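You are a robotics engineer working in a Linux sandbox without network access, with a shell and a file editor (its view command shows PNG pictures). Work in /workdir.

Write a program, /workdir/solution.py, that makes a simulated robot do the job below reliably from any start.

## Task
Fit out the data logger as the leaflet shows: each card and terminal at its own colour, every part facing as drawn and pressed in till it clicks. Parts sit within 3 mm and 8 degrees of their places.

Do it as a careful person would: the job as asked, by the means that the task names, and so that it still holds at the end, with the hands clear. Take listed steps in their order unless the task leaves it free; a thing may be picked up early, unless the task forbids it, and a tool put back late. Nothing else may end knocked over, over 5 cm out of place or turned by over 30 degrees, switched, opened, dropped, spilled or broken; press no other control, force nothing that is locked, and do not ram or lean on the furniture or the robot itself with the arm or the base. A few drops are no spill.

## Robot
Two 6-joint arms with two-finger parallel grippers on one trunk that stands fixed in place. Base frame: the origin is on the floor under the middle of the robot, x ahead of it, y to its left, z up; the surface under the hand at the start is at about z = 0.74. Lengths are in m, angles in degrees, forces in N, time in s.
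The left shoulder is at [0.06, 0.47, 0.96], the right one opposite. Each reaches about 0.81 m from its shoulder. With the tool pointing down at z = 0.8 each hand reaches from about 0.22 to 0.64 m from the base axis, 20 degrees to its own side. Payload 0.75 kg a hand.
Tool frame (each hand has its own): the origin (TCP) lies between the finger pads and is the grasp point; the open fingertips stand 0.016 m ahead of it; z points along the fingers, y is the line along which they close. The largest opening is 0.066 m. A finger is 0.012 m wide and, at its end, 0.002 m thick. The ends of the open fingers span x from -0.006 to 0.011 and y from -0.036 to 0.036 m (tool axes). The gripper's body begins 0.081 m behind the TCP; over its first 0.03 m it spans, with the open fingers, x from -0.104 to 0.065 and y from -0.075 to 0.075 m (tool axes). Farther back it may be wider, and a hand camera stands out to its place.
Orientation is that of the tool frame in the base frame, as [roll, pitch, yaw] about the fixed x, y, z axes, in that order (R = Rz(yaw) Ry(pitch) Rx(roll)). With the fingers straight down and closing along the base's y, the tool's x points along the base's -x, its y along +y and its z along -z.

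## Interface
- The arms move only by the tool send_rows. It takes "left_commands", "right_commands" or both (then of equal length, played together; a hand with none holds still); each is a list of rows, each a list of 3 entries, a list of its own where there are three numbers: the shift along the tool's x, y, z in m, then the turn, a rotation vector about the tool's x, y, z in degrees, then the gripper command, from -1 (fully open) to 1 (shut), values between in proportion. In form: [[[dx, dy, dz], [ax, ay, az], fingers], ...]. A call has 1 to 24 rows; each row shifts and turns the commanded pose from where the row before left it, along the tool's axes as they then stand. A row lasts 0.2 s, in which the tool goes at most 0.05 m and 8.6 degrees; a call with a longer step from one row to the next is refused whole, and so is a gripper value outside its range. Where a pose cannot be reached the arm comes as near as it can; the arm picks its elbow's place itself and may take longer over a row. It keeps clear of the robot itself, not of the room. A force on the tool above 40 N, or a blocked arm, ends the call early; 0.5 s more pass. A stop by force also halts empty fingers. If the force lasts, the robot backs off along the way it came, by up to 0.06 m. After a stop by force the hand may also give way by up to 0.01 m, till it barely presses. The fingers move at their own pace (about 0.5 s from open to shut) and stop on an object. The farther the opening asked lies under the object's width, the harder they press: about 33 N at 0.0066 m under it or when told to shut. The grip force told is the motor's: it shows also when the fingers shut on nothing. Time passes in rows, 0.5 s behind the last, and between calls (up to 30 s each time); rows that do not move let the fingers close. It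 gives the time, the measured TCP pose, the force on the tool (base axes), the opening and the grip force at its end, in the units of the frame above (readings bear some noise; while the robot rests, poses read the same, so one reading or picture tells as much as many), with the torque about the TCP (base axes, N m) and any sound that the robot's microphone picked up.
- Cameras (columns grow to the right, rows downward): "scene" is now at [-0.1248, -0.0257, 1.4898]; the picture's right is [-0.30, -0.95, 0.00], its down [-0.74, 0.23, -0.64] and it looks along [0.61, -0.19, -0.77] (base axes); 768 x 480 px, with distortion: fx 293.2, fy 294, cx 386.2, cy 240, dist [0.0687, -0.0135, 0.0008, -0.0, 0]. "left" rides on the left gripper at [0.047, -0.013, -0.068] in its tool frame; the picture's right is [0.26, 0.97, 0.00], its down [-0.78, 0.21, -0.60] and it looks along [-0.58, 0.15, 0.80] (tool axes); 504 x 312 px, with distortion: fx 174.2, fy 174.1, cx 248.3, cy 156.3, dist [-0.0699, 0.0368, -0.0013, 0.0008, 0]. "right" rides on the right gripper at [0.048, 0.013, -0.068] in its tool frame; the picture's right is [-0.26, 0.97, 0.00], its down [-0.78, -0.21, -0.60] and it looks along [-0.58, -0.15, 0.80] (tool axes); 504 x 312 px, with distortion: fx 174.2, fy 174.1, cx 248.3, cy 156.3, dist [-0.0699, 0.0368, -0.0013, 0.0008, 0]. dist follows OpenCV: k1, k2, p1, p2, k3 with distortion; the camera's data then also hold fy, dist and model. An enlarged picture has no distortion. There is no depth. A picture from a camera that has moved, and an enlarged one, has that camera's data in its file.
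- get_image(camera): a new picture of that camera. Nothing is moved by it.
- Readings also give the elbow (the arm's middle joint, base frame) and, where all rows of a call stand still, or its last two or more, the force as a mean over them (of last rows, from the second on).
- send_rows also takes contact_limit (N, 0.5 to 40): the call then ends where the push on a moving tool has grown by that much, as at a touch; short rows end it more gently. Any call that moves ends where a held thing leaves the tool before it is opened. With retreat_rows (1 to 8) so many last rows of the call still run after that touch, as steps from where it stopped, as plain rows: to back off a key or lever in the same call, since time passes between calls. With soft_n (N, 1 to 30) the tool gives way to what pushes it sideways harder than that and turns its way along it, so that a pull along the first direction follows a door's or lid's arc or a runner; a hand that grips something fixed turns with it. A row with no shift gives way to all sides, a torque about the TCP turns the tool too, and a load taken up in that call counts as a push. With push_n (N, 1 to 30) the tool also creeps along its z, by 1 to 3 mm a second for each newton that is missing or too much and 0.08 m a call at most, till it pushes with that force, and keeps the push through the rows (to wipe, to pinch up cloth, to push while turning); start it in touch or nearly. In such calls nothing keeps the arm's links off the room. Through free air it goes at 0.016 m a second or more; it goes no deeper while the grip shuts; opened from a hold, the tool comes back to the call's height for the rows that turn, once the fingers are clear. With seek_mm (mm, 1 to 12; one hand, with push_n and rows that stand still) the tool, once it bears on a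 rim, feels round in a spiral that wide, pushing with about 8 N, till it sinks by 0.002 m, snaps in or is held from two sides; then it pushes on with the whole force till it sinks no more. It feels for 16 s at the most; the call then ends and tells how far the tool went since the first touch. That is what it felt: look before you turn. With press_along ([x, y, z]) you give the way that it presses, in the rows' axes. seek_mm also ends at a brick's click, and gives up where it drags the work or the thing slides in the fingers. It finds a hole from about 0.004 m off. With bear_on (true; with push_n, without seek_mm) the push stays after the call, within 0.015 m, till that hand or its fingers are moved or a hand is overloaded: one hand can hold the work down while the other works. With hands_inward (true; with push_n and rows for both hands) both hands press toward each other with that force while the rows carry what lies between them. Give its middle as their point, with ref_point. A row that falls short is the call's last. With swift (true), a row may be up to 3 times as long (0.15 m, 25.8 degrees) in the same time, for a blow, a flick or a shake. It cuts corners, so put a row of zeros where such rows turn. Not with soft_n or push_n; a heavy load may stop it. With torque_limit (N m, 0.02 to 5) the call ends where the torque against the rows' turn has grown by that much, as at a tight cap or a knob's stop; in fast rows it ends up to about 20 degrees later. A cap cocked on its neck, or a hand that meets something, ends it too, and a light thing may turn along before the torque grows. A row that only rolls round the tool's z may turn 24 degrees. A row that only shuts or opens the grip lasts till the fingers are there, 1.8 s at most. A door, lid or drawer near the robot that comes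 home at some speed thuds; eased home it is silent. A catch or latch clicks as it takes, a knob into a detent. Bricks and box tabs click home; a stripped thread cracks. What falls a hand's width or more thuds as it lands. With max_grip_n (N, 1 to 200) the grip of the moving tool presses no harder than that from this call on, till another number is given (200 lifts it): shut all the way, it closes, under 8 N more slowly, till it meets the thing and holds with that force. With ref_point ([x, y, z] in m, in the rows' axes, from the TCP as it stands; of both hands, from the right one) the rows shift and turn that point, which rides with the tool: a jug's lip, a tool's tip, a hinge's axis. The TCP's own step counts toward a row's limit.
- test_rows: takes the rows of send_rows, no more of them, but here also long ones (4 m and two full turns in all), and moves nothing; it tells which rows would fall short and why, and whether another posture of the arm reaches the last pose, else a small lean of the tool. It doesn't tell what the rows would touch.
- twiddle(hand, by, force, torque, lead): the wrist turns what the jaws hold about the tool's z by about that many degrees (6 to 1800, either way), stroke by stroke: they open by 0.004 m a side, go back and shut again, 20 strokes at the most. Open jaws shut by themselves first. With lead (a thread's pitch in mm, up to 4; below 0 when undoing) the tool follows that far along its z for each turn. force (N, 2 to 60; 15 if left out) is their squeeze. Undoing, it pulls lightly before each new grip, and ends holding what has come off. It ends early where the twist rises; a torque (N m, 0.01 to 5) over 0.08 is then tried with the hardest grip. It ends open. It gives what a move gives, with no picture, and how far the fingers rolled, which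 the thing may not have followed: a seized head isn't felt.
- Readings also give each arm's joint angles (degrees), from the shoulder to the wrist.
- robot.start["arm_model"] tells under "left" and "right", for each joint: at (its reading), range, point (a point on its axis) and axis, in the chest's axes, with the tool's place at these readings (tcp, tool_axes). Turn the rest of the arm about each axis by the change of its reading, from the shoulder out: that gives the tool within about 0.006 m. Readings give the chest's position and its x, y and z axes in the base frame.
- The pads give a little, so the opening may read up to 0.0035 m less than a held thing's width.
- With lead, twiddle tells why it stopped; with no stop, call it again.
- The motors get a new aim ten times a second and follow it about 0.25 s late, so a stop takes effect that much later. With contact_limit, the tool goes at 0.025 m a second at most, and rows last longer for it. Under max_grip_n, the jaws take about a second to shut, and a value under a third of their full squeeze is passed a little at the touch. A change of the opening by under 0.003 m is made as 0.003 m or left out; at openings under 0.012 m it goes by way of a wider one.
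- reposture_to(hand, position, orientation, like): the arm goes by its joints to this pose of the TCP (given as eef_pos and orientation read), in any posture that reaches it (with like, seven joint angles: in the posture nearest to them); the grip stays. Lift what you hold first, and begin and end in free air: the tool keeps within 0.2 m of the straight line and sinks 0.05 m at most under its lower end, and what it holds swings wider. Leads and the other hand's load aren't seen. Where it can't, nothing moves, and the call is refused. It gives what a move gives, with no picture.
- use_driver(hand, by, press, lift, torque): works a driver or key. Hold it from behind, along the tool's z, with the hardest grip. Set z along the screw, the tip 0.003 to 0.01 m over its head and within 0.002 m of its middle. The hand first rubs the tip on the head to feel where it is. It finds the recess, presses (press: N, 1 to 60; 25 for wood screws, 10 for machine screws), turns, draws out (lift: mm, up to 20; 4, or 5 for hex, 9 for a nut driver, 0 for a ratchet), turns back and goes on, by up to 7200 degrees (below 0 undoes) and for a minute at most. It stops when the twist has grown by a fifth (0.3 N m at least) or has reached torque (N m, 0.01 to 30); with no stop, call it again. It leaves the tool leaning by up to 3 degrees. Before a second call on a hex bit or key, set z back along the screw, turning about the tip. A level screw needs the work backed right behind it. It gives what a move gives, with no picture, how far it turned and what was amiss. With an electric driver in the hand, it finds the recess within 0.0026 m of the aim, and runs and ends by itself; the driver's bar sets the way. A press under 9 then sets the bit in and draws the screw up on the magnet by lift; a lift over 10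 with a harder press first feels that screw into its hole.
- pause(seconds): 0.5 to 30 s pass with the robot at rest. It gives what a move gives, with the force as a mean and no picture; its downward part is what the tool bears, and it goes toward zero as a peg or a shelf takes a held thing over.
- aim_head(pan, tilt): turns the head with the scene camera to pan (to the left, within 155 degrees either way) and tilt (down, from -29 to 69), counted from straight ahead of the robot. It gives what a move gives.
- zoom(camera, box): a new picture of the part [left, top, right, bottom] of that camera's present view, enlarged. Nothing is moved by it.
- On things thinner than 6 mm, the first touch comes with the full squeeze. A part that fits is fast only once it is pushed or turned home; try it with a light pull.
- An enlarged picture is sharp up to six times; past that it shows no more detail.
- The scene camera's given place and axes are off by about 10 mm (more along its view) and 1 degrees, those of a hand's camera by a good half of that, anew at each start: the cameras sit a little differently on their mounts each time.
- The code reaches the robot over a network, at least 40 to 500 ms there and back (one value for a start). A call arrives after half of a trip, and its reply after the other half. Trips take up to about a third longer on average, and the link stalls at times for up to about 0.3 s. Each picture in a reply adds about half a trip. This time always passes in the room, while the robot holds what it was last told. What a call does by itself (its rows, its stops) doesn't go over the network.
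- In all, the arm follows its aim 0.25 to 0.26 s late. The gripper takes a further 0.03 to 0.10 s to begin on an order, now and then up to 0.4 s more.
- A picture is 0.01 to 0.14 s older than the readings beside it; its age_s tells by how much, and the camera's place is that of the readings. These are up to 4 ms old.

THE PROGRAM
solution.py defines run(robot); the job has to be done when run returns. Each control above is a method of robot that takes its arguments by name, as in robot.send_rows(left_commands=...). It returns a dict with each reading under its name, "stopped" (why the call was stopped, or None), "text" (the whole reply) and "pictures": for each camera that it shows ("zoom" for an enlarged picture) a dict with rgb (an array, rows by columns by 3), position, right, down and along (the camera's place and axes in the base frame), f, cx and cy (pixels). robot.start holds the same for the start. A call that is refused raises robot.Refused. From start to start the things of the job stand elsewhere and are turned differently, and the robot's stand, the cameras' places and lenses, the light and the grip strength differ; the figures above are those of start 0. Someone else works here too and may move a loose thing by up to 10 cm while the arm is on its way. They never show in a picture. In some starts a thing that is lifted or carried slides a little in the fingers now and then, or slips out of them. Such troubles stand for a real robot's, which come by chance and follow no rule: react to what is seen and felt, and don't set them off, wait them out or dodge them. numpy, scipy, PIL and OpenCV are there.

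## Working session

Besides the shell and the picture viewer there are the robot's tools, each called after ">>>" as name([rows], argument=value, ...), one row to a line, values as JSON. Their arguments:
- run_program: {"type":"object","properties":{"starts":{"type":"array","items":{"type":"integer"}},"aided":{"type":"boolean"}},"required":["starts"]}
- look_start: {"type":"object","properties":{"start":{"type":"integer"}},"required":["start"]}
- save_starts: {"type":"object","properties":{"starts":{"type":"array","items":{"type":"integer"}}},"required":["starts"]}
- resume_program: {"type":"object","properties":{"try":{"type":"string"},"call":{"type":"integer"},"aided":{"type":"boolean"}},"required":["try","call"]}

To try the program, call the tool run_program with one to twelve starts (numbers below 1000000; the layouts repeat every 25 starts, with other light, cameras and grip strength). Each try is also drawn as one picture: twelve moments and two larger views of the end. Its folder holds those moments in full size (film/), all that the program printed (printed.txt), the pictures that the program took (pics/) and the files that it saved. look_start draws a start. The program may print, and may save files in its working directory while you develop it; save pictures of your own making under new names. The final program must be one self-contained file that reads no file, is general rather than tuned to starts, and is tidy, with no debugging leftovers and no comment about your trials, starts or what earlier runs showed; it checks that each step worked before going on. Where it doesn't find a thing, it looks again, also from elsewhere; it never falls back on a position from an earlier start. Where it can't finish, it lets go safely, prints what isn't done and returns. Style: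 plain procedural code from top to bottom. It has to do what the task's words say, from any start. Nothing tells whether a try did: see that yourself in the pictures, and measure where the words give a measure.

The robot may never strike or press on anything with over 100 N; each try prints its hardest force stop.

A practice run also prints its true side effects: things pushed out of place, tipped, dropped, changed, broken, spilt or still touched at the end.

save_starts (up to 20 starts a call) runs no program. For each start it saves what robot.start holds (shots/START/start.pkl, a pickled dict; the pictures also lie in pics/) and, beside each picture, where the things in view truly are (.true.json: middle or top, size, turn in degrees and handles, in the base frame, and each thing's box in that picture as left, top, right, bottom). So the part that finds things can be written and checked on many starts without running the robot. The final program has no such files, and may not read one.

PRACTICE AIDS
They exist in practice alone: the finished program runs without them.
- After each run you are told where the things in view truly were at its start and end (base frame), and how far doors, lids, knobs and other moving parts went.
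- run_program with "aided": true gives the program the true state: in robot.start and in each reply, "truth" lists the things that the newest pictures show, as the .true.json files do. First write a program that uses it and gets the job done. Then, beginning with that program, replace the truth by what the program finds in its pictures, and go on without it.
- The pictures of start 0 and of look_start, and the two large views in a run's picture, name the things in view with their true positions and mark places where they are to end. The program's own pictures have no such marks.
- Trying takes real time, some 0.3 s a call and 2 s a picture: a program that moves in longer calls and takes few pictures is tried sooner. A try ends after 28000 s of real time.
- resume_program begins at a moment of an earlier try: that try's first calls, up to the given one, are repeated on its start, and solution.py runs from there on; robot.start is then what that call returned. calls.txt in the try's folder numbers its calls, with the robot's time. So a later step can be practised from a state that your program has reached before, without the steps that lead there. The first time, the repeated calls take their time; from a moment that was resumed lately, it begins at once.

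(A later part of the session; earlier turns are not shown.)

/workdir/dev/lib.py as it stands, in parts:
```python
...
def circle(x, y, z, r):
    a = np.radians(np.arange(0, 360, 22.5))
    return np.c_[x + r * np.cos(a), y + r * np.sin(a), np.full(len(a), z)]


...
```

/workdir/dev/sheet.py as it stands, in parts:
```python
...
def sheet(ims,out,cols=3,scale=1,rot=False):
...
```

```bash
cd /workdir; cat src/f_plan.py; cat src/dbg.py src/build.sh; cat dev/pr.sh dev/show.py
```

```text
# ---------------------------------------------------------------- planning

CELL = 2.0
CORNER = np.array([0.0, -900.0])
SLICES = np.array([16, 12, 8, 4, 0, -5, -10, -16, -23, -30, -37, -45, -52])
FINGER = np.array([(np.interp(z, [-52, -35, 16], x), np.interp(z, [-52, -35, 16], y), z) for z in SLICES
                   for x in ([-27, -21, -2.3], [2.6, 2.6, 2.6], [32, 31, 7.5]) for y in ([6, 5, 0], [25, 24, 1.8])])
BODY = np.array([(x, y, z) for x in (-24, 0, 24) for y in range(-75, 76, 15) for z in (-81, -111)]
                + [(x, y, z) for x in (-55, -80, -104) for y in (-24, 0, 24) for z in (-100, -135)]
                + [(x, y, z) for x, z in ((42, -74), (54, -66), (65, -84), (45, -110)) for y in (-20, 0, 20)], float)


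def height_maps(but=None, grow=(3, 9, 35)):
    """How high things stand round each place: for the fingers, for the gripper's body and for the arm."""
    chassis = WORLD['chassis']
    clutter = [box(-110, 400, -900, -385, 0, 150), box(-110, 400, 480, 900, 0, 150), box(195, 400, -900, 900, 0, 280)]
    shapes = moved(standing_shapes(but) + clutter, chassis) + loose_shapes(but) + [box(0, 185, -900, 900, 0, 835)]
    heights = np.full((900, 480), TABLE, np.float32)
    for s in sorted(shapes, key=lambda s: s['corners'][:, 2].max()):
        outline = cv2.convexHull(((s['corners'][:, :2] - CORNER) / CELL * 16).astype(np.int32))
        cv2.fillConvexPoly(heights, outline, float(s['corners'][:, 2].max()), shift=4)
    return [cv2.dilate(heights, cv2.getStructuringElement(cv2.MORPH_ELLIPSE, (n, n))) for n in grow]


def above(heights, P):
    cells = ((P[..., :2] - CORNER) / CELL + 0.5).astype(int)
    return P[..., 2] - heights[cells[..., 1].clip(0, 899), cells[..., 0].clip(0, 479)]


def room(maps, hand, q, opening):
    """How far the fingers, and how far the rest of the arm, are above what lies under them, for many postures."""
    tools = tool_at(hand, q)
    P = apply(tools, np.r_[FINGER, FINGER * [1, -1, 1]])
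    P += np.repeat([0.5, -0.5], len(FINGER))[:, None] * (tools[:, :3, 1] * np.reshape(opening, (-1, 1)))[:, None]
    links = np.concatenate([apply(frames(hand, q)[3], [(0, 0, 0), (0, 0, -70), (0, 0, -140)]),
                            apply(tools, [(0, 0, -150)])], 1)
    body = np.minimum(above(maps[1], apply(tools, BODY)).min(1), above(maps[2], links).min(1) - 35)
    return above(maps[0], P).min(1), body


def strain(maps, hand, tools, openings, rise=25.0):
    """How awkward each tool pose is for the arm, coming straight down to it from rise above; inf where it won't do."""
    cost = np.full(len(tools), np.inf)
    index = np.flatnonzero(tools[:, 2, 2] < -0.3)
    q, high = joints_for(hand, tools[index]), joints_for(hand, shift(z=rise) @ tools[index])
    good = (np.minimum(q, high) > LOW + [6, 6, 18, 8, 13, 8]) & (np.maximum(q, high) < HIGH - [8, 3, 8, 8, 8, 8])
    good = (good & (np.abs(q - high) < 60)).all(1)
    index, q = index[good], q[good]
    if len(index):
        openings = np.broadcast_to(openings, len(tools))[index]
        fingers, body = room(maps, hand, q, openings)
        fingers = np.minimum(fingers, room(maps, hand, q, np.maximum(openings - 10, 0))[0])
        lean = np.degrees(np.arccos(-tools[index, 2, 2].clip(-1, 1)))
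        excess = np.array([lean / 50, (lean - 52) / 7, (q[:, 1] - 60) / 6, (62 - q[:, 2]) / 20, (30 - q[:, 4]) / 20,
                           (15 - body) / 12, (4 - fingers) / 5])
        cost[index] = np.where((fingers > 0.4) & (body > 3), (excess.clip(0) ** 2).sum(0), np.inf)
    return cost


def skewed(tools, angle):
    """The tool poses turned about the plumb lines through their fingertips."""
    tips = pose(np.broadcast_to(np.eye(3), tools[..., :3, :3].shape), apply(tools, TIP))
    return tips @ spin(2, angle) @ inv(tips) @ tools


def grip_costs(part, maps, T, spare, skew=0):
    """For each hand and each grip, the cost of holding the part at T with the fingers opening by spare."""
    level = np.flatnonzero(np.abs(part['grips'][:, :3, 1] @ T[2, :3]) < 0.4)
    tools = skewed(T @ part['grips'][level], skew)
    costs = np.full((2, len(part['grips'])), np.inf)
    for k, hand in enumerate(SIDE):
        costs[k, level] = strain(maps, hand, tools, np.minimum(part['widths'][level] + spare, 66))
    return (costs + part['costs'] / 2).ravel()


def occupant(place, part):
    """The part, be it this one or another, that stands where this one would be at the place; or None."""
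    return next((other for other in PARTS if other['T'] is not None
                 and norm(middle_of(other) - middle_of(part, place)) < 21), None)


def resting_places(part, maps):
    """Poses in which the part may be set down on the way, and what each adds to the cost."""
    places, is_card = [], part['name'] in SLOTS
    if is_card:
        places = [(T, 0) for T in WORLD['chassis'] @ CARD_PLACES if occupant(T, part) is None]
    for x, y in ((320, 0), (330, 60), (330, -60), (340, -150), (340, -250), (340, 150)):
        for rest in part['rests'][:1 if part['name'] == 'card retainer' else 3]:
            for T in shift(x, y, TABLE) @ spin(2, np.arange(0, 360, 30)) @ rest:
                P = apply(T, part['corners'])
                if (P[:, 2] - above(maps[2], P) < TABLE + 1).all():
                    places.append((T, 8 * is_card))
    return places


def plan(part, shunned=()):
    """The first move of the best way home for the part: hand, grip, its skew and where to.

    A skewed grip reaches farther, since the closing fingers turn the part, but it is too unsure to go home with."""
    maps = height_maps(part)
    places = list(WORLD['chassis'] @ np.array(part['homes']))
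    homes = len(places)
    skews = [0] if part['lodged'] else [0, -15, 15, -28, 28] + [-42, 42] * (part['name'] == 'card retainer')
    start = np.array([grip_costs(part, maps, part['T'], 12 + abs(skew) / 2, skew) + abs(skew) / 7 for skew in skews])
    for hand, grip in shunned:
        alike = np.abs(part['grips'] - part['grips'][grip])[:, :3, :3].max((1, 2)) < 0.3
        start[:, list(SIDE).index(hand) * len(alike) + np.flatnonzero(alike)] += 2
    onward = 1.5 * np.array([grip_costs(part, maps, T, 6) for T in places])
    if (occupant(places[0], part) or part) is not part:
        return None
    if (start[0] + onward).min() > 7:
        stops = resting_places(part, maps)
        places += [T for T, _ in stops]
        costs = np.array([grip_costs(part, maps, T, 12) + extra / 2 for T, extra in stops]).reshape(-1, start.shape[1])
        left = np.full(len(costs), np.inf)
        for _ in range(3):
            left = 5 + (costs + np.r_[onward, costs + left[:, None]].min(0)).min(1)
        onward = np.r_[onward, costs + left[:, None]]
    total = onward + np.r_[[start[0]] * homes, np.tile(start.min(0), (len(places) - homes, 1))]
    place, choice = np.unravel_index(total.argmin(), total.shape)
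    skew = skews[start[:, choice].argmin()] if place >= homes else 0
    print('  plan', part['name'], total.min().round(1), start[:, choice].min().round(1), skew, 'home' if place < homes else places[place][:3, 3].round())  #D
    if np.isinf(total.min()):
        return None
    side, grip = divmod(choice, len(part['grips']))
    print('   ', list(SIDE)[side], 'tips', apply(part['grips'][grip], TIP).round(), 'closing', part['grips'][grip][:3, 1].round(), 'along', (part['T'] @ part['grips'][grip])[:3, 2].round(2), (places[place] @ part['grips'][grip])[:3, 2].round(2), 'x up', (part['T'] @ part['grips'][grip])[2, 0].round(2))  #D
    return list(SIDE)[side], grip, skew, places[place]


def travel(robot, hand, T):
    """Takes the tool to T over whatever stands in the way. Tells whether it got there."""
    arm = ARMS[hand]
    start, goal, maps = arm['q'], joints_for(hand, T), height_maps(arm['held'])
    if not ((goal > LOW) & (goal < HIGH)).all():
        return False
    routes = []
    for lift in (0, 5, 10, 16, 24, 34, 46):
        up = np.array([0, lift, 0, 0, 0, 0])
        route = [start, start - up, goal - up, goal]
        q = np.concatenate([between(hand, a, b, 8) for a, b in zip(route, route[1:])])
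        clear = np.minimum(*room(maps, hand, q, arm['width']))
        if arm['held']:
            P = apply(tool_at(hand, q) @ arm['hold'], arm['held']['corners'])
            clear = np.minimum(clear, above(maps[1], P).min(1))
        way = np.cumsum(norm(np.diff(tool_at(hand, np.r_[[start], q])[:, :3, 3], axis=0), axis=1))
        wanted = np.minimum(35, np.minimum(clear[0] + way / 3, clear[-1] + (way[-1] - way) / 3) - 4)
        routes.append((min((clear - wanted).min(), 0), -lift, route[1:] if lift else [goal]))
    shortfall, lift, route = max(routes, key=lambda r: r[:2])
    print('  travel', hand, goal.round(), 'lift', -lift, 'short', round(shortfall, 1))  #D
    if shortfall < -25 or follow(robot, hand, route)['stopped']:
        return False
    arm['lead'] = arm['lead'] + np.clip(goal - arm['q'], -1, 1)
    return np.abs(goal - arm['q']).max() < 8


def park(robot, hand):
    return travel(robot, hand, shift(310, 480 * SIDE[hand], 1030) @ leaning(0, 0))


def vantage(robot, point, facings, distance=1.0):
    """Takes a hand's camera to where it sees the point, from along one of the facings if it can. Gives the hand."""
    tools = np.concatenate([leaning(np.arange(0, 360, 15), lean, flip) for lean in (0, 20, 40) for flip in (0, 180)])
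    tools = shift(*point) @ tools @ shift(46 * distance, 0, -70 * distance)
    maps, options = height_maps(), []
    for hand, arm in ARMS.items():
        sight = unit((tools @ arm['mount'])[:, :3, 3] - point)
        costs = strain(maps, hand, shift(z=-20) @ tools, 66) + np.abs(joints_for(hand, tools)[:, 5]) / 150
        costs += 20 * np.maximum(0.6 - (sight @ np.transpose(facings)).max(1), 0)
        options.append((costs.min(), hand, tools[costs.argmin()]))
    cost, hand, T = min(options, key=lambda option: option[0])
    return hand if np.isfinite(cost) and travel(robot, hand, T) else None




# ---- dev hooks
import pickle, time, sys, base64
np.set_printoptions(precision=2, suppress=True, linewidth=200)
LOG = []
VERBOSE = True
VIEWS = {}
CALLS = [0]
MARKS = {}
RESUME = None
_locate = locate
_make_view = make_view
def make_view(camera, picture, T, cover=()):
    v = _make_view(camera, picture, T, cover); v['id'] = len(VIEWS); VIEWS[v['id']] = {k: picture[k] for k in ('rgb', 'f', 'cx', 'cy')}
    VIEWS[v['id']].update(camera=camera, T=T, call=CALLS[0], width=ARMS.get(camera, {}).get('width'), mount=ARMS.get(camera, {}).get('mount'))
    return v
def locate(shapes, T, views, spread, pivot, *a, **k):
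    r = _locate(shapes, T, views, spread, pivot, *a, **k)
    f = sys._getframe(1)
    while f.f_code.co_name.startswith('<'): f = f.f_back
    LOG.append(dict(by=f.f_code.co_name, T=T, spread=spread, pivot=pivot, r=r, args=a, part=(f.f_locals.get('part') or {}).get('name'),
                    views=[dict(id=v['id'], T=v['T'], uv0=edge_points(shapes, T, v, 4)[1].astype(np.float32), uv=edge_points(shapes, r['T'], v, 3)[1].astype(np.float32)) for v in views]))
    if f.f_code.co_name != 'confirm' or LOG[-2]['by'] != 'confirm': print(' [%d]' % (len(LOG) - 1), end='')
    return r
class Counted:
    def __init__(s, robot): s.robot, s.start, s.Refused = robot, robot.start, robot.Refused
    def __getattr__(s, name):
        def call(**k):
            CALLS[0] += 1
            return getattr(s.robot, name)(**k)
        return call
def checkpoint():
    lenses = {c: dict({k: v for k, v in l.items() if k != 'rgb'}, shape=l['rgb'].shape) for c, l in LENSES.items()}
    MARKS[CALLS[0]] = pickle.dumps((ARMS, WORLD, GREYS, lenses, [{k: p[k] for k in ('T', 'lodged', 'done', 'votes', 'margin', 'rival') if k in p} for p in PARTS]))
    print('-- call', CALLS[0], 'cpu', round(time.process_time()))
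if 'wake' in globals():
    _wake = wake
    def wake(robot):
        if RESUME is None:
            return _wake(robot)
        CALLS[0] = RESUME[0]
        arms, world, greys, lenses, parts = pickle.loads(base64.b64decode(RESUME[1]))
        ARMS.update(arms); WORLD.update(world); GREYS.update(greys)
        LENSES.update({c: dict(l, rgb=np.zeros(l['shape'], np.uint8)) for c, l in lenses.items()})
        for p, q in zip(PARTS, parts): p.update(q)
        return True
_run = run
def run(robot):
    t = time.process_time()
    try:
        _run(Counted(robot))
    finally:
        for v in VIEWS.values():
            v['rgb'] = cv2.imencode('.jpg', v['rgb'], [cv2.IMWRITE_JPEG_QUALITY, 95, cv2.IMWRITE_JPEG_SAMPLING_FACTOR, cv2.IMWRITE_JPEG_SAMPLING_FACTOR_444])[1]
        pickle.dump(dict(LOG=LOG, VIEWS=VIEWS, MARKS=MARKS, EXTRA=globals().get('EXTRA'), WORLD=WORLD, GREYS=GREYS), open('log.pkl', 'wb'))
        print(' ' * 3500 + '.')
        print('cpu', round(time.process_time() - t), 'pictures', len(VIEWS), 'calls', CALLS[0], 'not done', [p['name'] for p in PARTS if not p['done']])
#!/bin/bash
# build.sh [job file]: dev build;  build.sh final: tidy build;  build.sh resume RUNDIR CALL
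cd /workdir/src
cat [a-f]_*.py > ../dev/lib.py
if [ "$1" = final ]; then cat [a-g]_*.py | grep -v '#D$' > ../solution.py
elif [ "$1" = resume ]; then cat [a-g]_*.py dbg.py > ../solution.py
python3 -c "
import pickle,base64
print('RESUME =',repr(($3,base64.b64encode(pickle.load(open('/workdir/runs/$2/log.pkl','rb'))['MARKS'][$3]).decode())))" >> ../solution.py
else cat [a-f]_*.py ${1:-g_job.py} dbg.py > ../solution.py; fi
python3 -c "import ast;ast.parse(open('/workdir/solution.py').read())"
python3 ../dev/undef.py
#!/bin/bash
# pr.sh RUNDIR from to : compact log
grep -v "^    sink\|travel\|raise\|bearings\|twins\|  held\|^   *\.$" /workdir/runs/$1*/printed.txt | sed -e 's/; the commanded pose is now the measured one//; s/stopped in row [0-9]* (\(left\|right\) hand): //; s/it sank and bears again, or is held from two sides/sank/; s/ (the readings are from after the stop)//; s/  */ /g' | cut -c1-150 | sed -n "${2:-1},${3:-9999}p"
import pickle,sys,glob,cv2,numpy as np
from sheet import sheet
def load(run):
    d=pickle.load(open(glob.glob(f'/workdir/runs/{int(run):03d}_*/log.pkl')[0],'rb'))
    for v in d['VIEWS'].values():v['rgb']=cv2.imdecode(v['rgb'],1)
    return d
def tile(d,i,scale=1.0,first=False):
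    l=d['LOG'][i];out=[]
    for v in l['views']:
        im=d['VIEWS'][v['id']]['rgb'];s=scale*504/im.shape[1]*1.3
        im=cv2.resize(im,None,fx=s,fy=s,interpolation=cv2.INTER_CUBIC)
        for key,col in(('uv0',(0,255,255)),('uv',(255,0,255)))[0 if first else 1:]:
            for u,w in (v[key]+.5)*s-.5:cv2.circle(im,(int(u*16),int(w*16)),10,col,-1,cv2.LINE_AA,4)
        cv2.putText(im,f"{i} {l['by']} {l['r']['score']:.2f}",(4,16),0,.5,(255,255,0),1,cv2.LINE_AA);out.append(im)
    return out
if __name__=='__main__':
    d=load(sys.argv[1]);idx=eval(sys.argv[2]);cols=int(sys.argv[3]) if len(sys.argv)>3 else 3
    sheet(sum((tile(d,i,float(sys.argv[4]) if len(sys.argv)>4 else 1,len(sys.argv)>5) for i in idx),[]),'/workdir/v/s.png',cols)
```

```bash
cd /workdir; cat src/g_job.py
```

```text
# ---------------------------------------------------------------- the job

def wake(robot):
    """Clears the view, gauges the cameras and the arms, and finds everything. Tells whether that worked."""
    note_reply(robot.start)
    LENSES.update(robot.start['pictures'])
    for hand, arm in ARMS.items():
        arm['told'] = inv(arm['read']) @ camera_pose(robot.start['pictures'][hand])
    for hand, s in SIDE.items():
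        for heading in (0, -60, 60):
            jump(robot, hand, joints_for(hand, shift(310, 480 * s, 1030) @ leaning(0, 0, heading)))
            if find_mount(robot, hand):
                break
    if not find_chassis(robot):
        return False
    views = wide_views(robot)
    for part in sorted(PARTS, key=lambda part: -norm(TINTS[part['name']])):
        find(robot, part, views)
    for hand, s in SIDE.items():
        for y in (100, 160, 40):
            travel(robot, hand, shift(500, y * s, 940) @ leaning(-20 * s, 45, 180))
            if take_bearings(robot, hand, apply(WORLD['chassis'], (0, 50 * s, 20))):
                break
        else:
            return False
        park(robot, hand)
    return True


def search(robot, part, closely):
    """Looks for the part with the scene camera; if that fails or is not trusted, also from the hands."""
    if find(robot, part) and not closely:
        return True
    seen = part['T']
    spots = [(60, -100, 0), (60, 100, 0), (-60, 0, 0), (-60, -260, 0), (-60, 260, 0), (-220, -120, 0), (-220, 120, 0)]
    for point in ([] if seen is None else [middle_of(part)]) + list(apply(WORLD['chassis'], spots)):
        hand = vantage(robot, point, [(0, 0, 1)], 3.0)
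        if hand is not None:
            take_bearings(robot, hand, point, part)
            found = find(robot, part, [hand_view(robot, hand, point, 1.7)])
            park(robot, hand)
            if found:
                return True
    part['T'] = seen
    return seen is not None


def inspect(robot, part):
    """Looks at the part from other sides till it is plain which way it faces. Tells whether it is still there."""
    for _ in range(4):
        if part['margin'] > 6:
            break
        best, rival = part['T'], part['rival']
        same_top = best[:3, 2] @ rival[:3, 2] > 0.7
        hand = vantage(robot, middle_of(part), [-T[:3, 0] if same_top else T[:3, 2] for T in (best, rival)])
        if hand is None:
            break
        seen = see_loose(robot, hand, part)
        park(robot, hand)
        if seen is None:
            return False
    return True


def holding(hand):
    arm = ARMS[hand]
    return arm['held'] is not None and arm['width'] > arm['held_width'] - 3


def push(robot, hand, force, rows, **options):
    """Presses straight down with that force."""
    return send(robot, hand, [], rows, push_n=force, press_along=(-tool_now(hand)[2, :3]).tolist(), **options)


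def raise_tool(robot, hand, height):
    """Lifts the tool in short steps that each set out from where it has got to, so that nothing jams in its guides."""
    top = tool_now(hand)[2, 3] + height
    for _ in range(10):
        left = top - tool_now(hand)[2, 3]
        if left < 4:
            return True
        glide(robot, hand, shift(z=min(left + 2, 12)) @ tool_now(hand), 5)
        print('    raise', tool_now(hand)[:3, 3].round(1), ARMS[hand]['force'])  #D
    return False


def pick(robot, hand, part, grip, skew):
    """Takes the part and lifts it clear. Tells whether it is in the fingers."""
    arm, G, width = ARMS[hand], part['grips'][grip], part['widths'][grip]
    planned, opening = part['T'], width + 13 + abs(skew) / 2
    set_fingers(robot, hand, opening)
    if not travel(robot, hand, shift(z=40) @ skewed(planned @ G, skew)):
        return False
    T = see_loose(robot, hand, part)
    if T is None or apart(T, planned) > 12:
        return False
    tool = skewed(T @ G, skew)
    sink(robot, hand, shift(z=16) @ tool, [TIP], 9, 25)
    left = sink(robot, hand, tool, [TIP], 5, 12)
    print('  at grip', (apply(tool_now(hand), TIP) - apply(tool, TIP)).round(1), turn_of(tool_now(hand) @ inv(tool)).round(1))  #D
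    if left > 4 or not -4 < set_fingers(robot, hand, 0) - width < 2 + abs(skew) / 5:
        print('  width', arm['width'])  #D
        set_fingers(robot, hand, opening)
        glide(robot, hand, shift(z=40) @ tool_now(hand), 6)
        return False
    print('  gripped', round(arm['width'], 1), 'of', width)  #D
    offset = apply(inv(tool_now(hand)) @ tool, TIP) - TIP
    arm.update(held=part, held_width=min(arm['width'], width), hold=shift(offset[0], 0, offset[2]) @ inv(G))
    if part['lodged']:
        raise_tool(robot, hand, part['depth'] + 12)
    else:
        glide(robot, hand, shift(z=30) @ tool_now(hand), 8)
    part.update(T=None, lodged=False)
    return holding(hand)


def aim_for(hand, place, height=0.0):
    """The tool's pose that puts the held part that high over the place; and the part's foot, in the tool's frame."""
    hold, corners = ARMS[hand]['hold'], ARMS[hand]['held']['corners']
    heights = apply(place, corners)[:, 2]
    return shift(z=height) @ place @ inv(hold), apply(hold, corners[heights < heights.min() + 6])


def check_hold(robot, hand, place):
    """Looks at the held part and its place. Gives how far aside of the place it is, and how high over it."""
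    take_bearings(robot, hand, place[:3, 3], ARMS[hand]['held'])
    see_held(robot, hand)
    print('  misfit', np.round(gap_to(hand, *aim_for(hand, place)), 1), turn_of(tool_now(hand) @ ARMS[hand]['hold'] @ inv(place)).round(1))  #D
    return gap_to(hand, *aim_for(hand, place))


def set_down(robot, hand, place):
    """Stands the held part on the table. Tells whether it bears on it."""
    check_hold(robot, hand, place)
    sink(robot, hand, *aim_for(hand, place, 12), 8, 20)
    left = sink(robot, hand, *aim_for(hand, place, -14), 2.5, 8)
    print('  down', np.round(gap_to(hand, *aim_for(hand, place)), 1), ARMS[hand]['force'])  #D
    return left < 26


def insert(robot, hand, place, home):
    """Leads the held part into the place, and presses it in if that is its home. Tells whether it stands in it."""
    arm, part = ARMS[hand], ARMS[hand]['held']
    rim, clicks = part['depth'] - (0 if home else 6), WORLD['clicks']
    check_hold(robot, hand, place)
    for _ in range(5):
        sink(robot, hand, *aim_for(hand, place, rim + 9), 7, 20)
        if not holding(hand):
            break
        if check_hold(robot, hand, place)[0] > 4:
            sink(robot, hand, *aim_for(hand, place, rim + 7), 4)
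            check_hold(robot, hand, place)
        sink(robot, hand, *aim_for(hand, place, rim + 1.5), 2.5)
        print('  at rim', np.round(gap_to(hand, *aim_for(hand, place, rim)), 1))  #D
        left = sink(robot, hand, *aim_for(hand, place), 2.5, 7, steered=False)
        print('  sunk to', np.round(gap_to(hand, *aim_for(hand, place)), 1))  #D
        if home or left > rim - 5:
            push(robot, hand, 24 if home else 8, 6, seek_mm=2.5)
        if WORLD['clicks'] > clicks:
            return True
        if not holding(hand):
            break
        off, high = check_hold(robot, hand, place)
        if off < 3 and high < rim - min(rim / 3, 5):
            return True
        raise_tool(robot, hand, rim + 12 - high)
    return False


def put(robot, hand, place):
    """Takes the held part to the place, to stay there. Tells whether it rests there."""
    part = ARMS[hand]['held']
    seat = seat_of(part, place)
    if not holding(hand) or not travel(robot, hand, aim_for(hand, place, 28 + part['depth'] * (seat is not None))[0]):
        return False
    if seat is None:
        return set_down(robot, hand, place)
    return insert(robot, hand, seat, is_home(part, seat))


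def let_go(robot, hand):
    """Opens the fingers a little and takes them up and off the part."""
    arm, part = ARMS[hand], ARMS[hand]['held']
    part.update(T=None, votes=[])
    if holding(hand):
        T = tool_now(hand) @ arm['hold']
        part.update(T=T, lodged=seat_of(part, T) is not None, votes=[(T, min(part['margin'], 8))])
    arm['held'] = None
    set_fingers(robot, hand, arm['width'] + 10)
    glide(robot, hand, shift(z=35) @ tool_now(hand), 6)


def move(robot, part, shunned):
    """Takes the part one move nearer to its home. Tells whether there is a way."""
    step = plan(part, shunned)
    if step is None:
        return False
    hand, grip, skew, place = step
    origin = part['T']
    if not pick(robot, hand, part, grip, skew):
        shunned.append((hand, grip))
    elif not put(robot, hand, place) and holding(hand):
        shunned.append((hand, grip))
        if not put(robot, hand, origin):
            sink(robot, hand, shift(z=-150) @ tool_now(hand), [TIP], 4)
    if ARMS[hand]['held']:
        let_go(robot, hand)
    park(robot, hand)
    return True


def press_home(robot, part):
    """Presses on a part that stands in its home with the tips of the shut fingers."""
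    clicks = WORLD['clicks']
    for point in apply(WORLD['chassis'] @ part['homes'][0], part['presses']):
        tools = np.concatenate([leaning(np.arange(0, 360, 15), lean, flip) for lean in range(0, 61, 10) for flip in (0, 180)])
        tips = np.where(tools[:, 2, :1] < 0, [7.5, 0, 16], [-2.3, 0, 16])
        tools[:, :3, 3] = point - np.einsum('nij,nj->ni', tools[:, :3, :3], tips)
        costs = np.array([strain(height_maps(), hand, shift(z=12) @ tools, 0) for hand in SIDE])
        side, k = np.unravel_index(costs.argmin(), costs.shape)
        hand = list(SIDE)[side]
        set_fingers(robot, hand, 0)
        if np.isfinite(costs.min()) and travel(robot, hand, shift(z=35) @ tools[k]):
            take_bearings(robot, hand, point)
            sink(robot, hand, shift(z=7) @ tools[k], [tips[k]], 6)
            push(robot, hand, 28, 15)
            print('  pressed', (apply(tool_now(hand), tips[k]) - point).round(1))  #D
            glide(robot, hand, shift(z=30) @ tool_now(hand), 6)
        park(robot, hand)
        if WORLD['clicks'] > clicks:
            return


def is_home(part, seat):
    return seat is not None and norm(WORLD['chassis'] @ np.array(part['homes']) - seat, axis=(1, 2)).min() < 1


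def at_home(part):
    """Whether the part stands in its home, fully or part way."""
    return part['T'] is not None and is_home(part, seat_of(part, part['T']))


def seated(robot, part):
    """Whether the scene camera shows the part right down in its home."""
    home = WORLD['chassis'] @ part['homes'][0]
    view = part_view(robot, 'scene', part, home)
    others = standing_shapes(part)[1:]
    covered = dict(view, cover=moved(part['shapes'], home))
    chassis = locate(others, WORLD['chassis'], [covered], doubt([1, 1, 0.3, 0.1, 0.1, 0.4]), home[:3, 3], 500)['T']
    found = locate(part['shapes'], chassis @ part['homes'][0], [view], doubt([0.3, 0.3, 3, 1, 1, 0.3]), middle_of(part, home))
    print('  seated', part['name'], found['x'].round(1), round(found['score'], 2))  #D
    high = (apply(found['T'], part['corners']) - apply(chassis @ part['homes'][0], part['corners']))[:, 2].max()
    return found['score'] > 0.35 and high < 2.5


def fit_part(robot, part):
    """Takes the part home, by as many moves as that needs, and notes whether it has clicked in."""
    shunned, presses, misses = [], 0, 0
    for _ in range(14):
        checkpoint()  #D
        if not search(robot, part, misses > 1):
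            return
        clicks, before = WORLD['clicks'], middle_of(part)
        if at_home(part) and presses < 2:
            presses += 1
            press_home(robot, part)
        elif inspect(robot, part):
            presses = 0
            if not move(robot, part, shunned):
                return
        if at_home(part) and (WORLD['clicks'] > clicks or presses == 2) and seated(robot, part):
            part.update(T=seat_of(part, part['T']), done=True)
            return
        misses = misses + 1 if part['T'] is not None and norm(middle_of(part) - before) < 3 and not presses else 0


def run(robot):
    if wake(robot):
        for part in PARTS:
            if part['done']: continue  #D
            print('==', part['name'])  #D
            fit_part(robot, part)
    left = [part['name'] for part in PARTS if not part['done']]
    print('Not done: ' + ', '.join(left) if left else 'All parts have clicked into their places.')
```

```bash
cd /workdir; dev/pr.sh 022_start0 150 330
```

```text
 stop: None [-1.6 -1.5 25.3]
 pressed [18.1 5.3 -8.3]
 stop: None [-4.2 2.9 25.2]
 pressed [14.8 -7.5 2.1]
-- call 502 cpu 63
 [189] scores card retainer [0.76]
 found card retainer 0.76 [584.4 -33. 840. ] [ 3. -3. 2.] True inf
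 stop: None [-1. -2. 25.7]
 pressed [19. 4.3 -9.5]
 stop: None [-18.6 16.9 26.1]
 pressed [ 14.4 -0.6 -11.3]
 [193] [194] seated card retainer [ 0.1 0. 8.8 2.2 -0.8 -0.2] 0.33
-- call 532 cpu 65
 [195] scores card retainer [0.17]
 scores card retainer [0.31 0.25 0.04 0.31 0.2 0.05 0.25 0.32 0.04 0.05 0.04 0.03 0.02 0.03]
 [228] scores card retainer [0.4 0.32 0.45 0.39 0.07 0.04 0.04 0.39 0.08 0.39 0.03 0.35 0.48 0.06]
 found card retainer 0.54 [423.4 -44.6 745.7] [ -2. -20. -178.] False inf
 plan card retainer 5.3 1.2 0 home
 right tips [ 0. 54. 5.] closing [-1. 0. 0.] along [-0.02 0.58 -0.82] [ 0.01 0.74 -0.67] x up 0.58
 [259] seen [-0.3 1.2 -4.2 3.8 -1. -0.3] [0.55] 0.48
 at grip [ 0.8 -0.2 1.4] [ 0.2 -0.2 -0.2]
 width 0.0
-- call 588 cpu 101
 [260] scores card retainer [0.35]
 scores card retainer [0.31 0.31 0.04 0.28 0.27 0.18 0.04 0.06 0.3 0.04 0.04 0.04 0.03 0.03]
 [293] scores card retainer [0.52 0.52 0.29 0.08 0.36 0.53 0.06 0. 0.39 0. 0.41 0.06 0. 0. ]
 found card retainer 0.53 [426.6 -76.5 767.6] [ -0. -90. -0.] False inf
 plan card retainer inf inf 0 home
== radio module
-- call 608 cpu 136
 scores radio module [0.75]
 found radio module 0.75 [ 531.5 -187.6 760.3] [ -40. -102. 102.] False inf
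 plan radio module 2.3 1.1 0 home
 right tips [ 0. 0. 12.] closing [1. 0. 0.] along [ 0.51 0.54 -0.67] [ 0.01 0.67 -0.74] x up -0.74
 [326] seen [-1.1 1.1 -0.7 0.4 -0.6 -0.9] [0.7] 0.73
 at grip [-0. -1. -1.] [-0.3 0.3 0.5]
 gripped 34.8 of 36.0
 misfit [ 1.9 30.8] [0.9 0.1 0.2]
 misfit [ 1.6 14. ] [-1.6 1.1 0.3]
 at rim [1.2 0.3]
 sunk to [2.8 5.8]
 heard snap
 stop: sank [-5.6 -1.6 0.5]
 [331] [332] seated radio module [-0. -0.3 1.4 -0.4 0.1 -0. ] 0.72
== two way terminal
-- call 666 cpu 138
 [333] scores two way terminal [0.74]
 found two way terminal 0.74 [ 266.3 -135.4 746.4] [ 2. -92. 3.] False 2.4
 [336] [337] [338] [339] [340] seen [-0.8 1.5 -1.7 0.9 0.1 -1. ] [0.75 0.77 0.46 0.5 0.54] 0.8
 plan two way terminal 12.0 3.1 -15 [324. -70. 748.]
 right tips [ 0. 0. 12.] closing [0. 0. 1.] along [ 0.04 -0.66 -0.75] [ 0.64 -0.37 -0.67] x up 0.66
 [341] seen [-1.6 2.1 -1.4 -1.2 0.6 0.7] [0.9] 0.85
 at grip [ 0.1 -0.2 -0.8] [ 0. -0.1 -0. ]
 gripped 24.3 of 23.0
 misfit [ 1.4 27.4] [-0.1 0.2 -0.4]
 down [2.4 1.9] [-3.6 -4.6 16.9]
-- call 710 cpu 141
 [344] scores two way terminal [0.8]
 found two way terminal 0.8 [335.5 -61.2 747.7] [ 28. 110. 111.] False 8.0
 plan two way terminal 2.6 1.1 0 home
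 left tips [ 0. 0. 14.] closing [-1. 0. 0.] along [-0.36 -0.64 -0.68] [-0.01 -0.67 -0.74] x up -0.73
 [347] seen [ 1.7 -0.5 1.9 -0.7 0.4 -0.8] [0.67] 0.63
 at grip [-0.1 1. -1.1] [0.2 0.1 0.2]
 gripped 10.8 of 12.0
 misfit [ 2.8 39.9] [-0.2 -0.4 0.5]
 misfit [ 1.3 17.9] [ 1. -0.2 0.1]
 at rim [1.3 1.8]
 sunk to [1.8 9.5]
 heard snap
 stop: sank [-3. 2.3 0.8]
 [352] [353] seated two way terminal [ 0. -0.2 0.4 0.4 -0.1 -0. ] 0.79
== three way terminal
-- call 785 cpu 144
 [354] scores three way terminal [0.78]
 found three way terminal 0.78 [ 419.7 -152.9 765.5] [ 40. -84. 40.] False 0.0
 [358] [359] [360] [361] [362] seen [ 3.9 -4. -7.7 -1.8 1.8 -0.7] [0.37 0.55 0.56 0.41 0.31] 0.51
 [363] [364] [365] [366] [367] seen [ 8.7 -0.6 -10.9 1.8 -1.9 1.3] [0.4 0.66 0.68 0.32 0.24] 0.7
 plan three way terminal 12.6 0.0 0 [330. -48. 746.]
 right tips [ 0. 0. 14.] closing [ 0. -1. -0.] along [ 0. 0. -1.] [-0. -0. -1.] x up -0.0
 [368] seen [ 6.9 -1. -11.2 0.2 0.9 0.2] [0.76] 0.64
 at grip [ 0.5 -0. -0.6] [ 0. 0.1 -0. ]
 gripped 21.6 of 22.5
 misfit [ 2. 28.9] [-0.3 0.4 0. ]
 down [ 2. -0.4] [-3. -5.2 14.6]
-- call 835 cpu 148
 [370] scores three way terminal [0.78]
 found three way terminal 0.78 [332.7 -59.6 746.3] [ 69. -70. 69.] False 8.0
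 plan three way terminal 7.5 0.8 0 [330. -60. 740.]
 right tips [ 0. 0. 14.] closing [ 0. -1. -0.] along [ 0.01 0.67 -0.74] [ 0.64 -0.37 -0.67] x up 0.67
 [373] seen [1.6 4.5 1.8 2. 0.2 0.9] [0.82] 0.7
 at grip [-0.6 -0.6 -1.8] [-0.3 0.4 0.4]
 gripped 21.3 of 22.5
 misfit [ 2.7 24.7] [ 0.2 1.1 -1. ]
 down [ 2.6 -0.6] [-2.5 -6.2 12.2]
-- call 881 cpu 150
 [375] scores three way terminal [0.77]
 found three way terminal 0.77 [334.2 -58.6 751.7] [ 1. -0. 151.] False 32.0
 plan three way terminal 0.9 0.2 0 home
 right tips [ 0. 0. 14.] closing [ 0. -1. 0.] along [-0.37 0.2 -0.91] [ 0.41 -0. -0.91] x up 0.41
 [378] [379] [380] [381] [382] seen [-0.9 2.2 -1.9 -0. 0.4 0.2] [0.52 0.62 0.86 0.45 0.38] 0.84
 at grip [-1.7 -1.4 -1.6] [-0.6 0.6 0.2]
 gripped 21.6 of 22.5
 misfit [ 5.6 40.2] [-1. 0.4 -0.5]
 misfit [ 2.2 15.4] [-2.6 2. -0.6]
 at rim [0.9 0.3]
 sunk to [0.9 7.9]
 heard snap
 stop: sank [-2.3 -3.5 0.4]
 [388] [389] seated three way terminal [-0. -0.1 0.4 0.3 -0.2 -0. ] 0.79
== four way terminal
-- call 927 cpu 153
 [390] scores four way terminal [0.64]
 found four way terminal 0.64 [ 441.7 -286. 754.4] [103. -38. 105.] False 17.1
 plan four way terminal 6.8 0.7 0 [330. -60. 740.]
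 right tips [ 0. 0. 14.] closing [ 0. -1. -0.] along [-0.5 0.42 -0.76] [ 0.64 -0.37 -0.67] x up 0.65
 [393] seen [1. 2.5 0.4 3.1 3.4 0.7] [0.65] 0.65
 at grip [ 0. 0.3 -0.4] [0.1 0.2 0.1]
 gripped 28.9 of 30.0
 misfit [ 1. 28.4] [ 0.1 -0.7 -0.1]
 down [2.7 0.1] [-2.3 -3.8 16.5]
-- call 963 cpu 155
 [395] scores four way terminal [0.64]
 found four way terminal 0.64 [332.6 -60.8 751.8] [ 2. 0. 152.] False 38.7
 plan four way terminal 0.2 0.1 0 home
 right tips [ 0. 0. 14.] closing [ 0. -1. 0.] along [-0.21 0.1 -0.97] [ 0.21 -0. -0.98] x up 0.23
 [398] [399] [400] [401] [402] seen [ 0.8 1.9 -8. 0.3 -0.9 0.6] [0.62 0.75 0.71 0.47 0.37] 0.66
 at grip [ 0. -0.5 -0.9] [-0.3 0.2 -0. ]
 gripped 29.2 of 30.0
 misfit [ 2.4 41.3] [-0.3 0.7 -0.1]
 misfit [ 2.1 16.1] [-0.7 1.3 -0.5]
 at rim [0.9 0.4]
 sunk to [0.9 7.2]
 stop: None [ 0.1 0.5 12.4]
 misfit [0.4 4.1] [-0.3 0.4 0. ]
-- call 1011 cpu 158
 [410] scores four way terminal [0.8]
 found four way terminal 0.8 [492.5 -86.6 785.4] [-2. -3. -2.] True 40.1
 heard snap
 stop: None [-11.8 -11.6 28.8]
 pressed [ 16. 6.5 -15.6]
 [414] [415] seated four way terminal [-0. -0.1 0.5 -0.3 -0.3 0. ] 0.77
Not done: card retainer
cpu 159 pictures 194 calls 1025 not done ['card retainer']
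```

```bash
cd /workdir; ls runs/022_start0 runs/022_start0/film | head -40; cat > dev/show.py <<'E'
import pickle,sys,glob,cv2,numpy as np
from sheet import sheet
def load(run):
    r,_,s=str(run).partition(':')
    d=pickle.load(open(sorted(glob.glob(f'/workdir/runs/{int(r):03d}_start{s or "*"}/log.pkl'))[0],'rb'))
    for v in d['VIEWS'].values():v['rgb']=cv2.imdecode(v['rgb'],1)
    return d
def tile(d,i,scale=1.0,first=False):
    l=d['LOG'][i];out=[]
    for v in l['views']:
        im=d['VIEWS'][v['id']]['rgb'];s=scale*504/im.shape[1]*1.3
        im=cv2.resize(im,None,fx=s,fy=s,interpolation=cv2.INTER_CUBIC)
        for key,col in(('uv0',(0,255,255)),('uv',(255,0,255)))[0 if first else 1:]:
            for u,w in (v[key]+.5)*s-.5:cv2.circle(im,(int(u*16),int(w*16)),10,col,-1,cv2.LINE_AA,4)
        cv2.putText(im,f"{i} {l['by']} {l['r']['score']:.2f}",(4,16),0,.5,(255,255,0),1,cv2.LINE_AA);out.append(im)
    return out
if __name__=='__main__':
    d=load(sys.argv[1]);idx=eval(sys.argv[2]);cols=int(sys.argv[3]) if len(sys.argv)>3 else 3
    sheet(sum((tile(d,i,float(sys.argv[4]) if len(sys.argv)>4 else 1,len(sys.argv)>5) for i in idx),[]),'/workdir/v/s.png',cols)
E
cat dev/sheet.py; cat dev/p1.py; cat dev/s2.py; cat dev/ex.py
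```

```text
runs/022_start0:
calls.txt
film
film.png
log.pkl
pics
printed.txt
solution.py

runs/022_start0/film:
00_0s.png
01_64s.png
02_108s.png
03_179s.png
04_278s.png
05_391s.png
06_598s.png
07_782s.png
08_970s.png
09_1193s.png
10_1396s.png
11_1691s.png
import pickle,sys,cv2,numpy as np
def sheet(ims,out,cols=3,scale=1,rot=False):
    h=max(i.shape[0] for i in ims);w=max(i.shape[1] for i in ims)
    rows=(len(ims)+cols-1)//cols
    S=np.zeros((rows*h,cols*w,3),np.uint8)
    for k,i in enumerate(ims):
        if rot:i=i[::-1,::-1]
        S[k//cols*h:k//cols*h+i.shape[0],k%cols*w:k%cols*w+i.shape[1]]=i
    if scale!=1:S=cv2.resize(S,None,fx=scale,fy=scale,interpolation=cv2.INTER_AREA if scale<1 else cv2.INTER_CUBIC)
    cv2.imwrite(out,S[...,::-1])
if __name__=='__main__':
    L=pickle.load(open(sys.argv[1],'rb'))
    idx=eval(sys.argv[2])
    sheet([L[i]['pic']['rgb'] for i in idx],'/workdir/v/s.png',int(sys.argv[3]) if len(sys.argv)>3 else 3,float(sys.argv[4]) if len(sys.argv)>4 else 1)
from s2 import *
R={}
for k in (0,1):R.update(pickle.load(open(f's2_{k}.pkl','rb')))
C0=None
for r,s in [x for x in SETS if x[1] in eval(sys.argv[1])]:
    C=WORLD['chassis']=load(r,s)['WORLD']['chassis']
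    ARMS['left']['error'][6:]=ARMS['right']['error'][6:]=C[:3,3]-[543,{0:-45,3:-45,5:-45,8:-45,7:-95}.get(s,5),748]
    for p,y in zip(PARTS[:4],(222,142,262,182)):p.update(T=C@shift(y=y),lodged=True)
    for p in PARTS[4:]:p.update(T=R[s,p['name']][0],lodged=False)
    print('start',s,C[:3,3])
    for p in PARTS:
        out=[]
        for k in range(5):
            t=time.time();m=plan(p)
            if m is None: out.append('NONE');break
            hand,g,sk,place,home=m
            a,b=skewed(p['T']@p['grips'][g],sk),place@p['grips'][g]
            out.append(f"{hand[0]} w{p['widths'][g]:.0f} sk{sk} sh {joints_for(hand,a)[1]:.0f}>{joints_for(hand,b)[1]:.0f} lean {np.degrees(np.arccos(-a[2,2])):.0f}>{np.degrees(np.arccos(-b[2,2])):.0f} el {joints_for(hand,a)[2]:.0f}>{joints_for(hand,b)[2]:.0f} {time.time()-t:.0f}s")
            p['T']=place;p['lodged']=seat_of(p,place) is not None
            if home:break
        p.update(T=C@p['homes'][0],lodged=True)
        print('  ',p['name'][:9],' | '.join(out),flush=True)
from ex import *
from lib import *
import time
np.set_printoptions(precision=2,suppress=True,linewidth=200)
def setup(r,s):
    d=load(r,s);C=WORLD['chassis']=d['WORLD']['chassis']
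    for p in PARTS:p.update(T=None,votes=[],margin=99)
    for p,y in zip(PARTS[:4],(222,142,262,182)):p.update(T=C@shift(y=y),lodged=True)
    cover=moved(standing_shapes()[1:],C)
    for e in d['EXTRA']: e['view']=make_view('scene',d['VIEWS'][e['id']],e['T'],cover+e['cover'])
    vs=[e['view'] for e in d['EXTRA'][:2]]
    g=np.mgrid[-110:100:10,-290:-120:10,0:1].reshape(3,-1).T
    GREYS['scene']=np.median(sample(tint_of(vs[0]['rgb']),project(vs[0],apply(C,g))[None])[0],0)
    return d,vs
SETS=[(20,0),(19,1),(20,2),(20,3),(20,4),(19,5),(20,6),(20,7),(20,8),(20,10)]
if __name__=='__main__':
  R={}
  for r,s in SETS[int(sys.argv[1])::2]:
    d,vs=setup(r,s);e=d['EXTRA'][0]
    for part in [PARTS[k] for k in (5,6,7,4,8)]:
        t=e['truth'][part['name']];p=apply(e['D'],np.array(t['centre'])*1000)
        t0=time.time();size=np.ptp(part['corners'],axis=0).max()
        period = 180 if len(part['twins']) > 1 or len(part['homes']) > 1 else 360
        lies=np.concatenate([spin(2, np.arange(0, period, min(12, 400 / size))) @ rest for rest in part['rests']])
        out=sorted(scan(part,vs[0],lies),key=lambda o:-o[0])
        dist=np.array([norm(apply(T,part['middle'])-p) for m,T in out]);m=np.array([o[0] for o in out])
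        bad=np.flatnonzero(dist>25)
        close=[x['view'] for x in d['EXTRA'] if x['tag']=='scene' and x['name']==part['name']][0]
        _,uv,normal=edge_points(moved(standing_shapes(part),WORLD['chassis']),np.eye(4),dict(close,cover=[]),1.5);close['known']=cKDTree(np.c_[uv,2*doubled(normal)])
        tried=[];res=[];t1=time.time()-t0
        for mm,T in out[:60]:
            if len(tried)<4 and norm(middle_of(part,T)-p)<25 and all(apart(T,U)>25 for U in tried):
                tried.append(T);res.append(confirm(part,T,close))
        false=[];tried=[]
        for mm,T in out:
            if len(tried)<4 and 40<norm(middle_of(part,T)-p) and inside(close,project(close,apply(T,part['corners']))).all() and all(norm(T[:3,3]-U[:3,3])>15 for U in tried):
                tried.append(T);false.append(confirm(part,T,close)[0])
        sc,T=max(res,key=lambda r:r[0]);T=rested(part,T,close['T'][:3,3]);T=part['T']=weigh_twins(part,T,close)
        if part is PARTS[5]:
            im=close['rgb'].copy();u,v=project(close,middle_of(part,T)).astype(int);im=cv2.resize(im[v-60:v+60,u-70:u+70],None,fx=3,fy=3,interpolation=cv2.INTER_CUBIC)
            for a,b in (edge_points(part['rough'],T,close,2)[1]-[u-70,v-60]+.5)*3: cv2.circle(im,(int(a),int(b)),0,(255,0,255))
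            cv2.imwrite(f'/workdir/v/radio{s}.png',im[...,::-1])
        c=(part['corners'].min(0)+part['corners'].max(0))/2
        print(s,part['name'][:9],'true %.2f'%m[dist<18].max(initial=0),'false %.2f'%m[bad].max(initial=0),np.array([r[0] for r in res]),'F',np.array(false),'err',(apply(T,c)-p).round(1),'m %.1f'%part['margin'],'%.1fs'%t1,flush=True)
import pickle,sys,glob,cv2,numpy as np
from sheet import sheet
def load(run,start):
    d=pickle.load(open(f'/workdir/runs/{int(run):03d}_start{start}/log.pkl','rb'))
    for v in d['VIEWS'].values():v['rgb']=cv2.imdecode(v['rgb'],1)
    return d
def crop(im,w,h):
    H,W=im.shape[:2];return im[max(H//2-h//2,0):H//2+h//2,max(W//2-w//2,0):W//2+w//2]
if __name__=='__main__':
    ims=[]
    for s in eval(sys.argv[2]):
        d=load(sys.argv[1],s)
        ims+=[crop(d['VIEWS'][e['id']]['rgb'],380,312) for e in d['EXTRA'] if e['tag']=='hand']
    sheet(ims,'/workdir/v/s.png',5)
```

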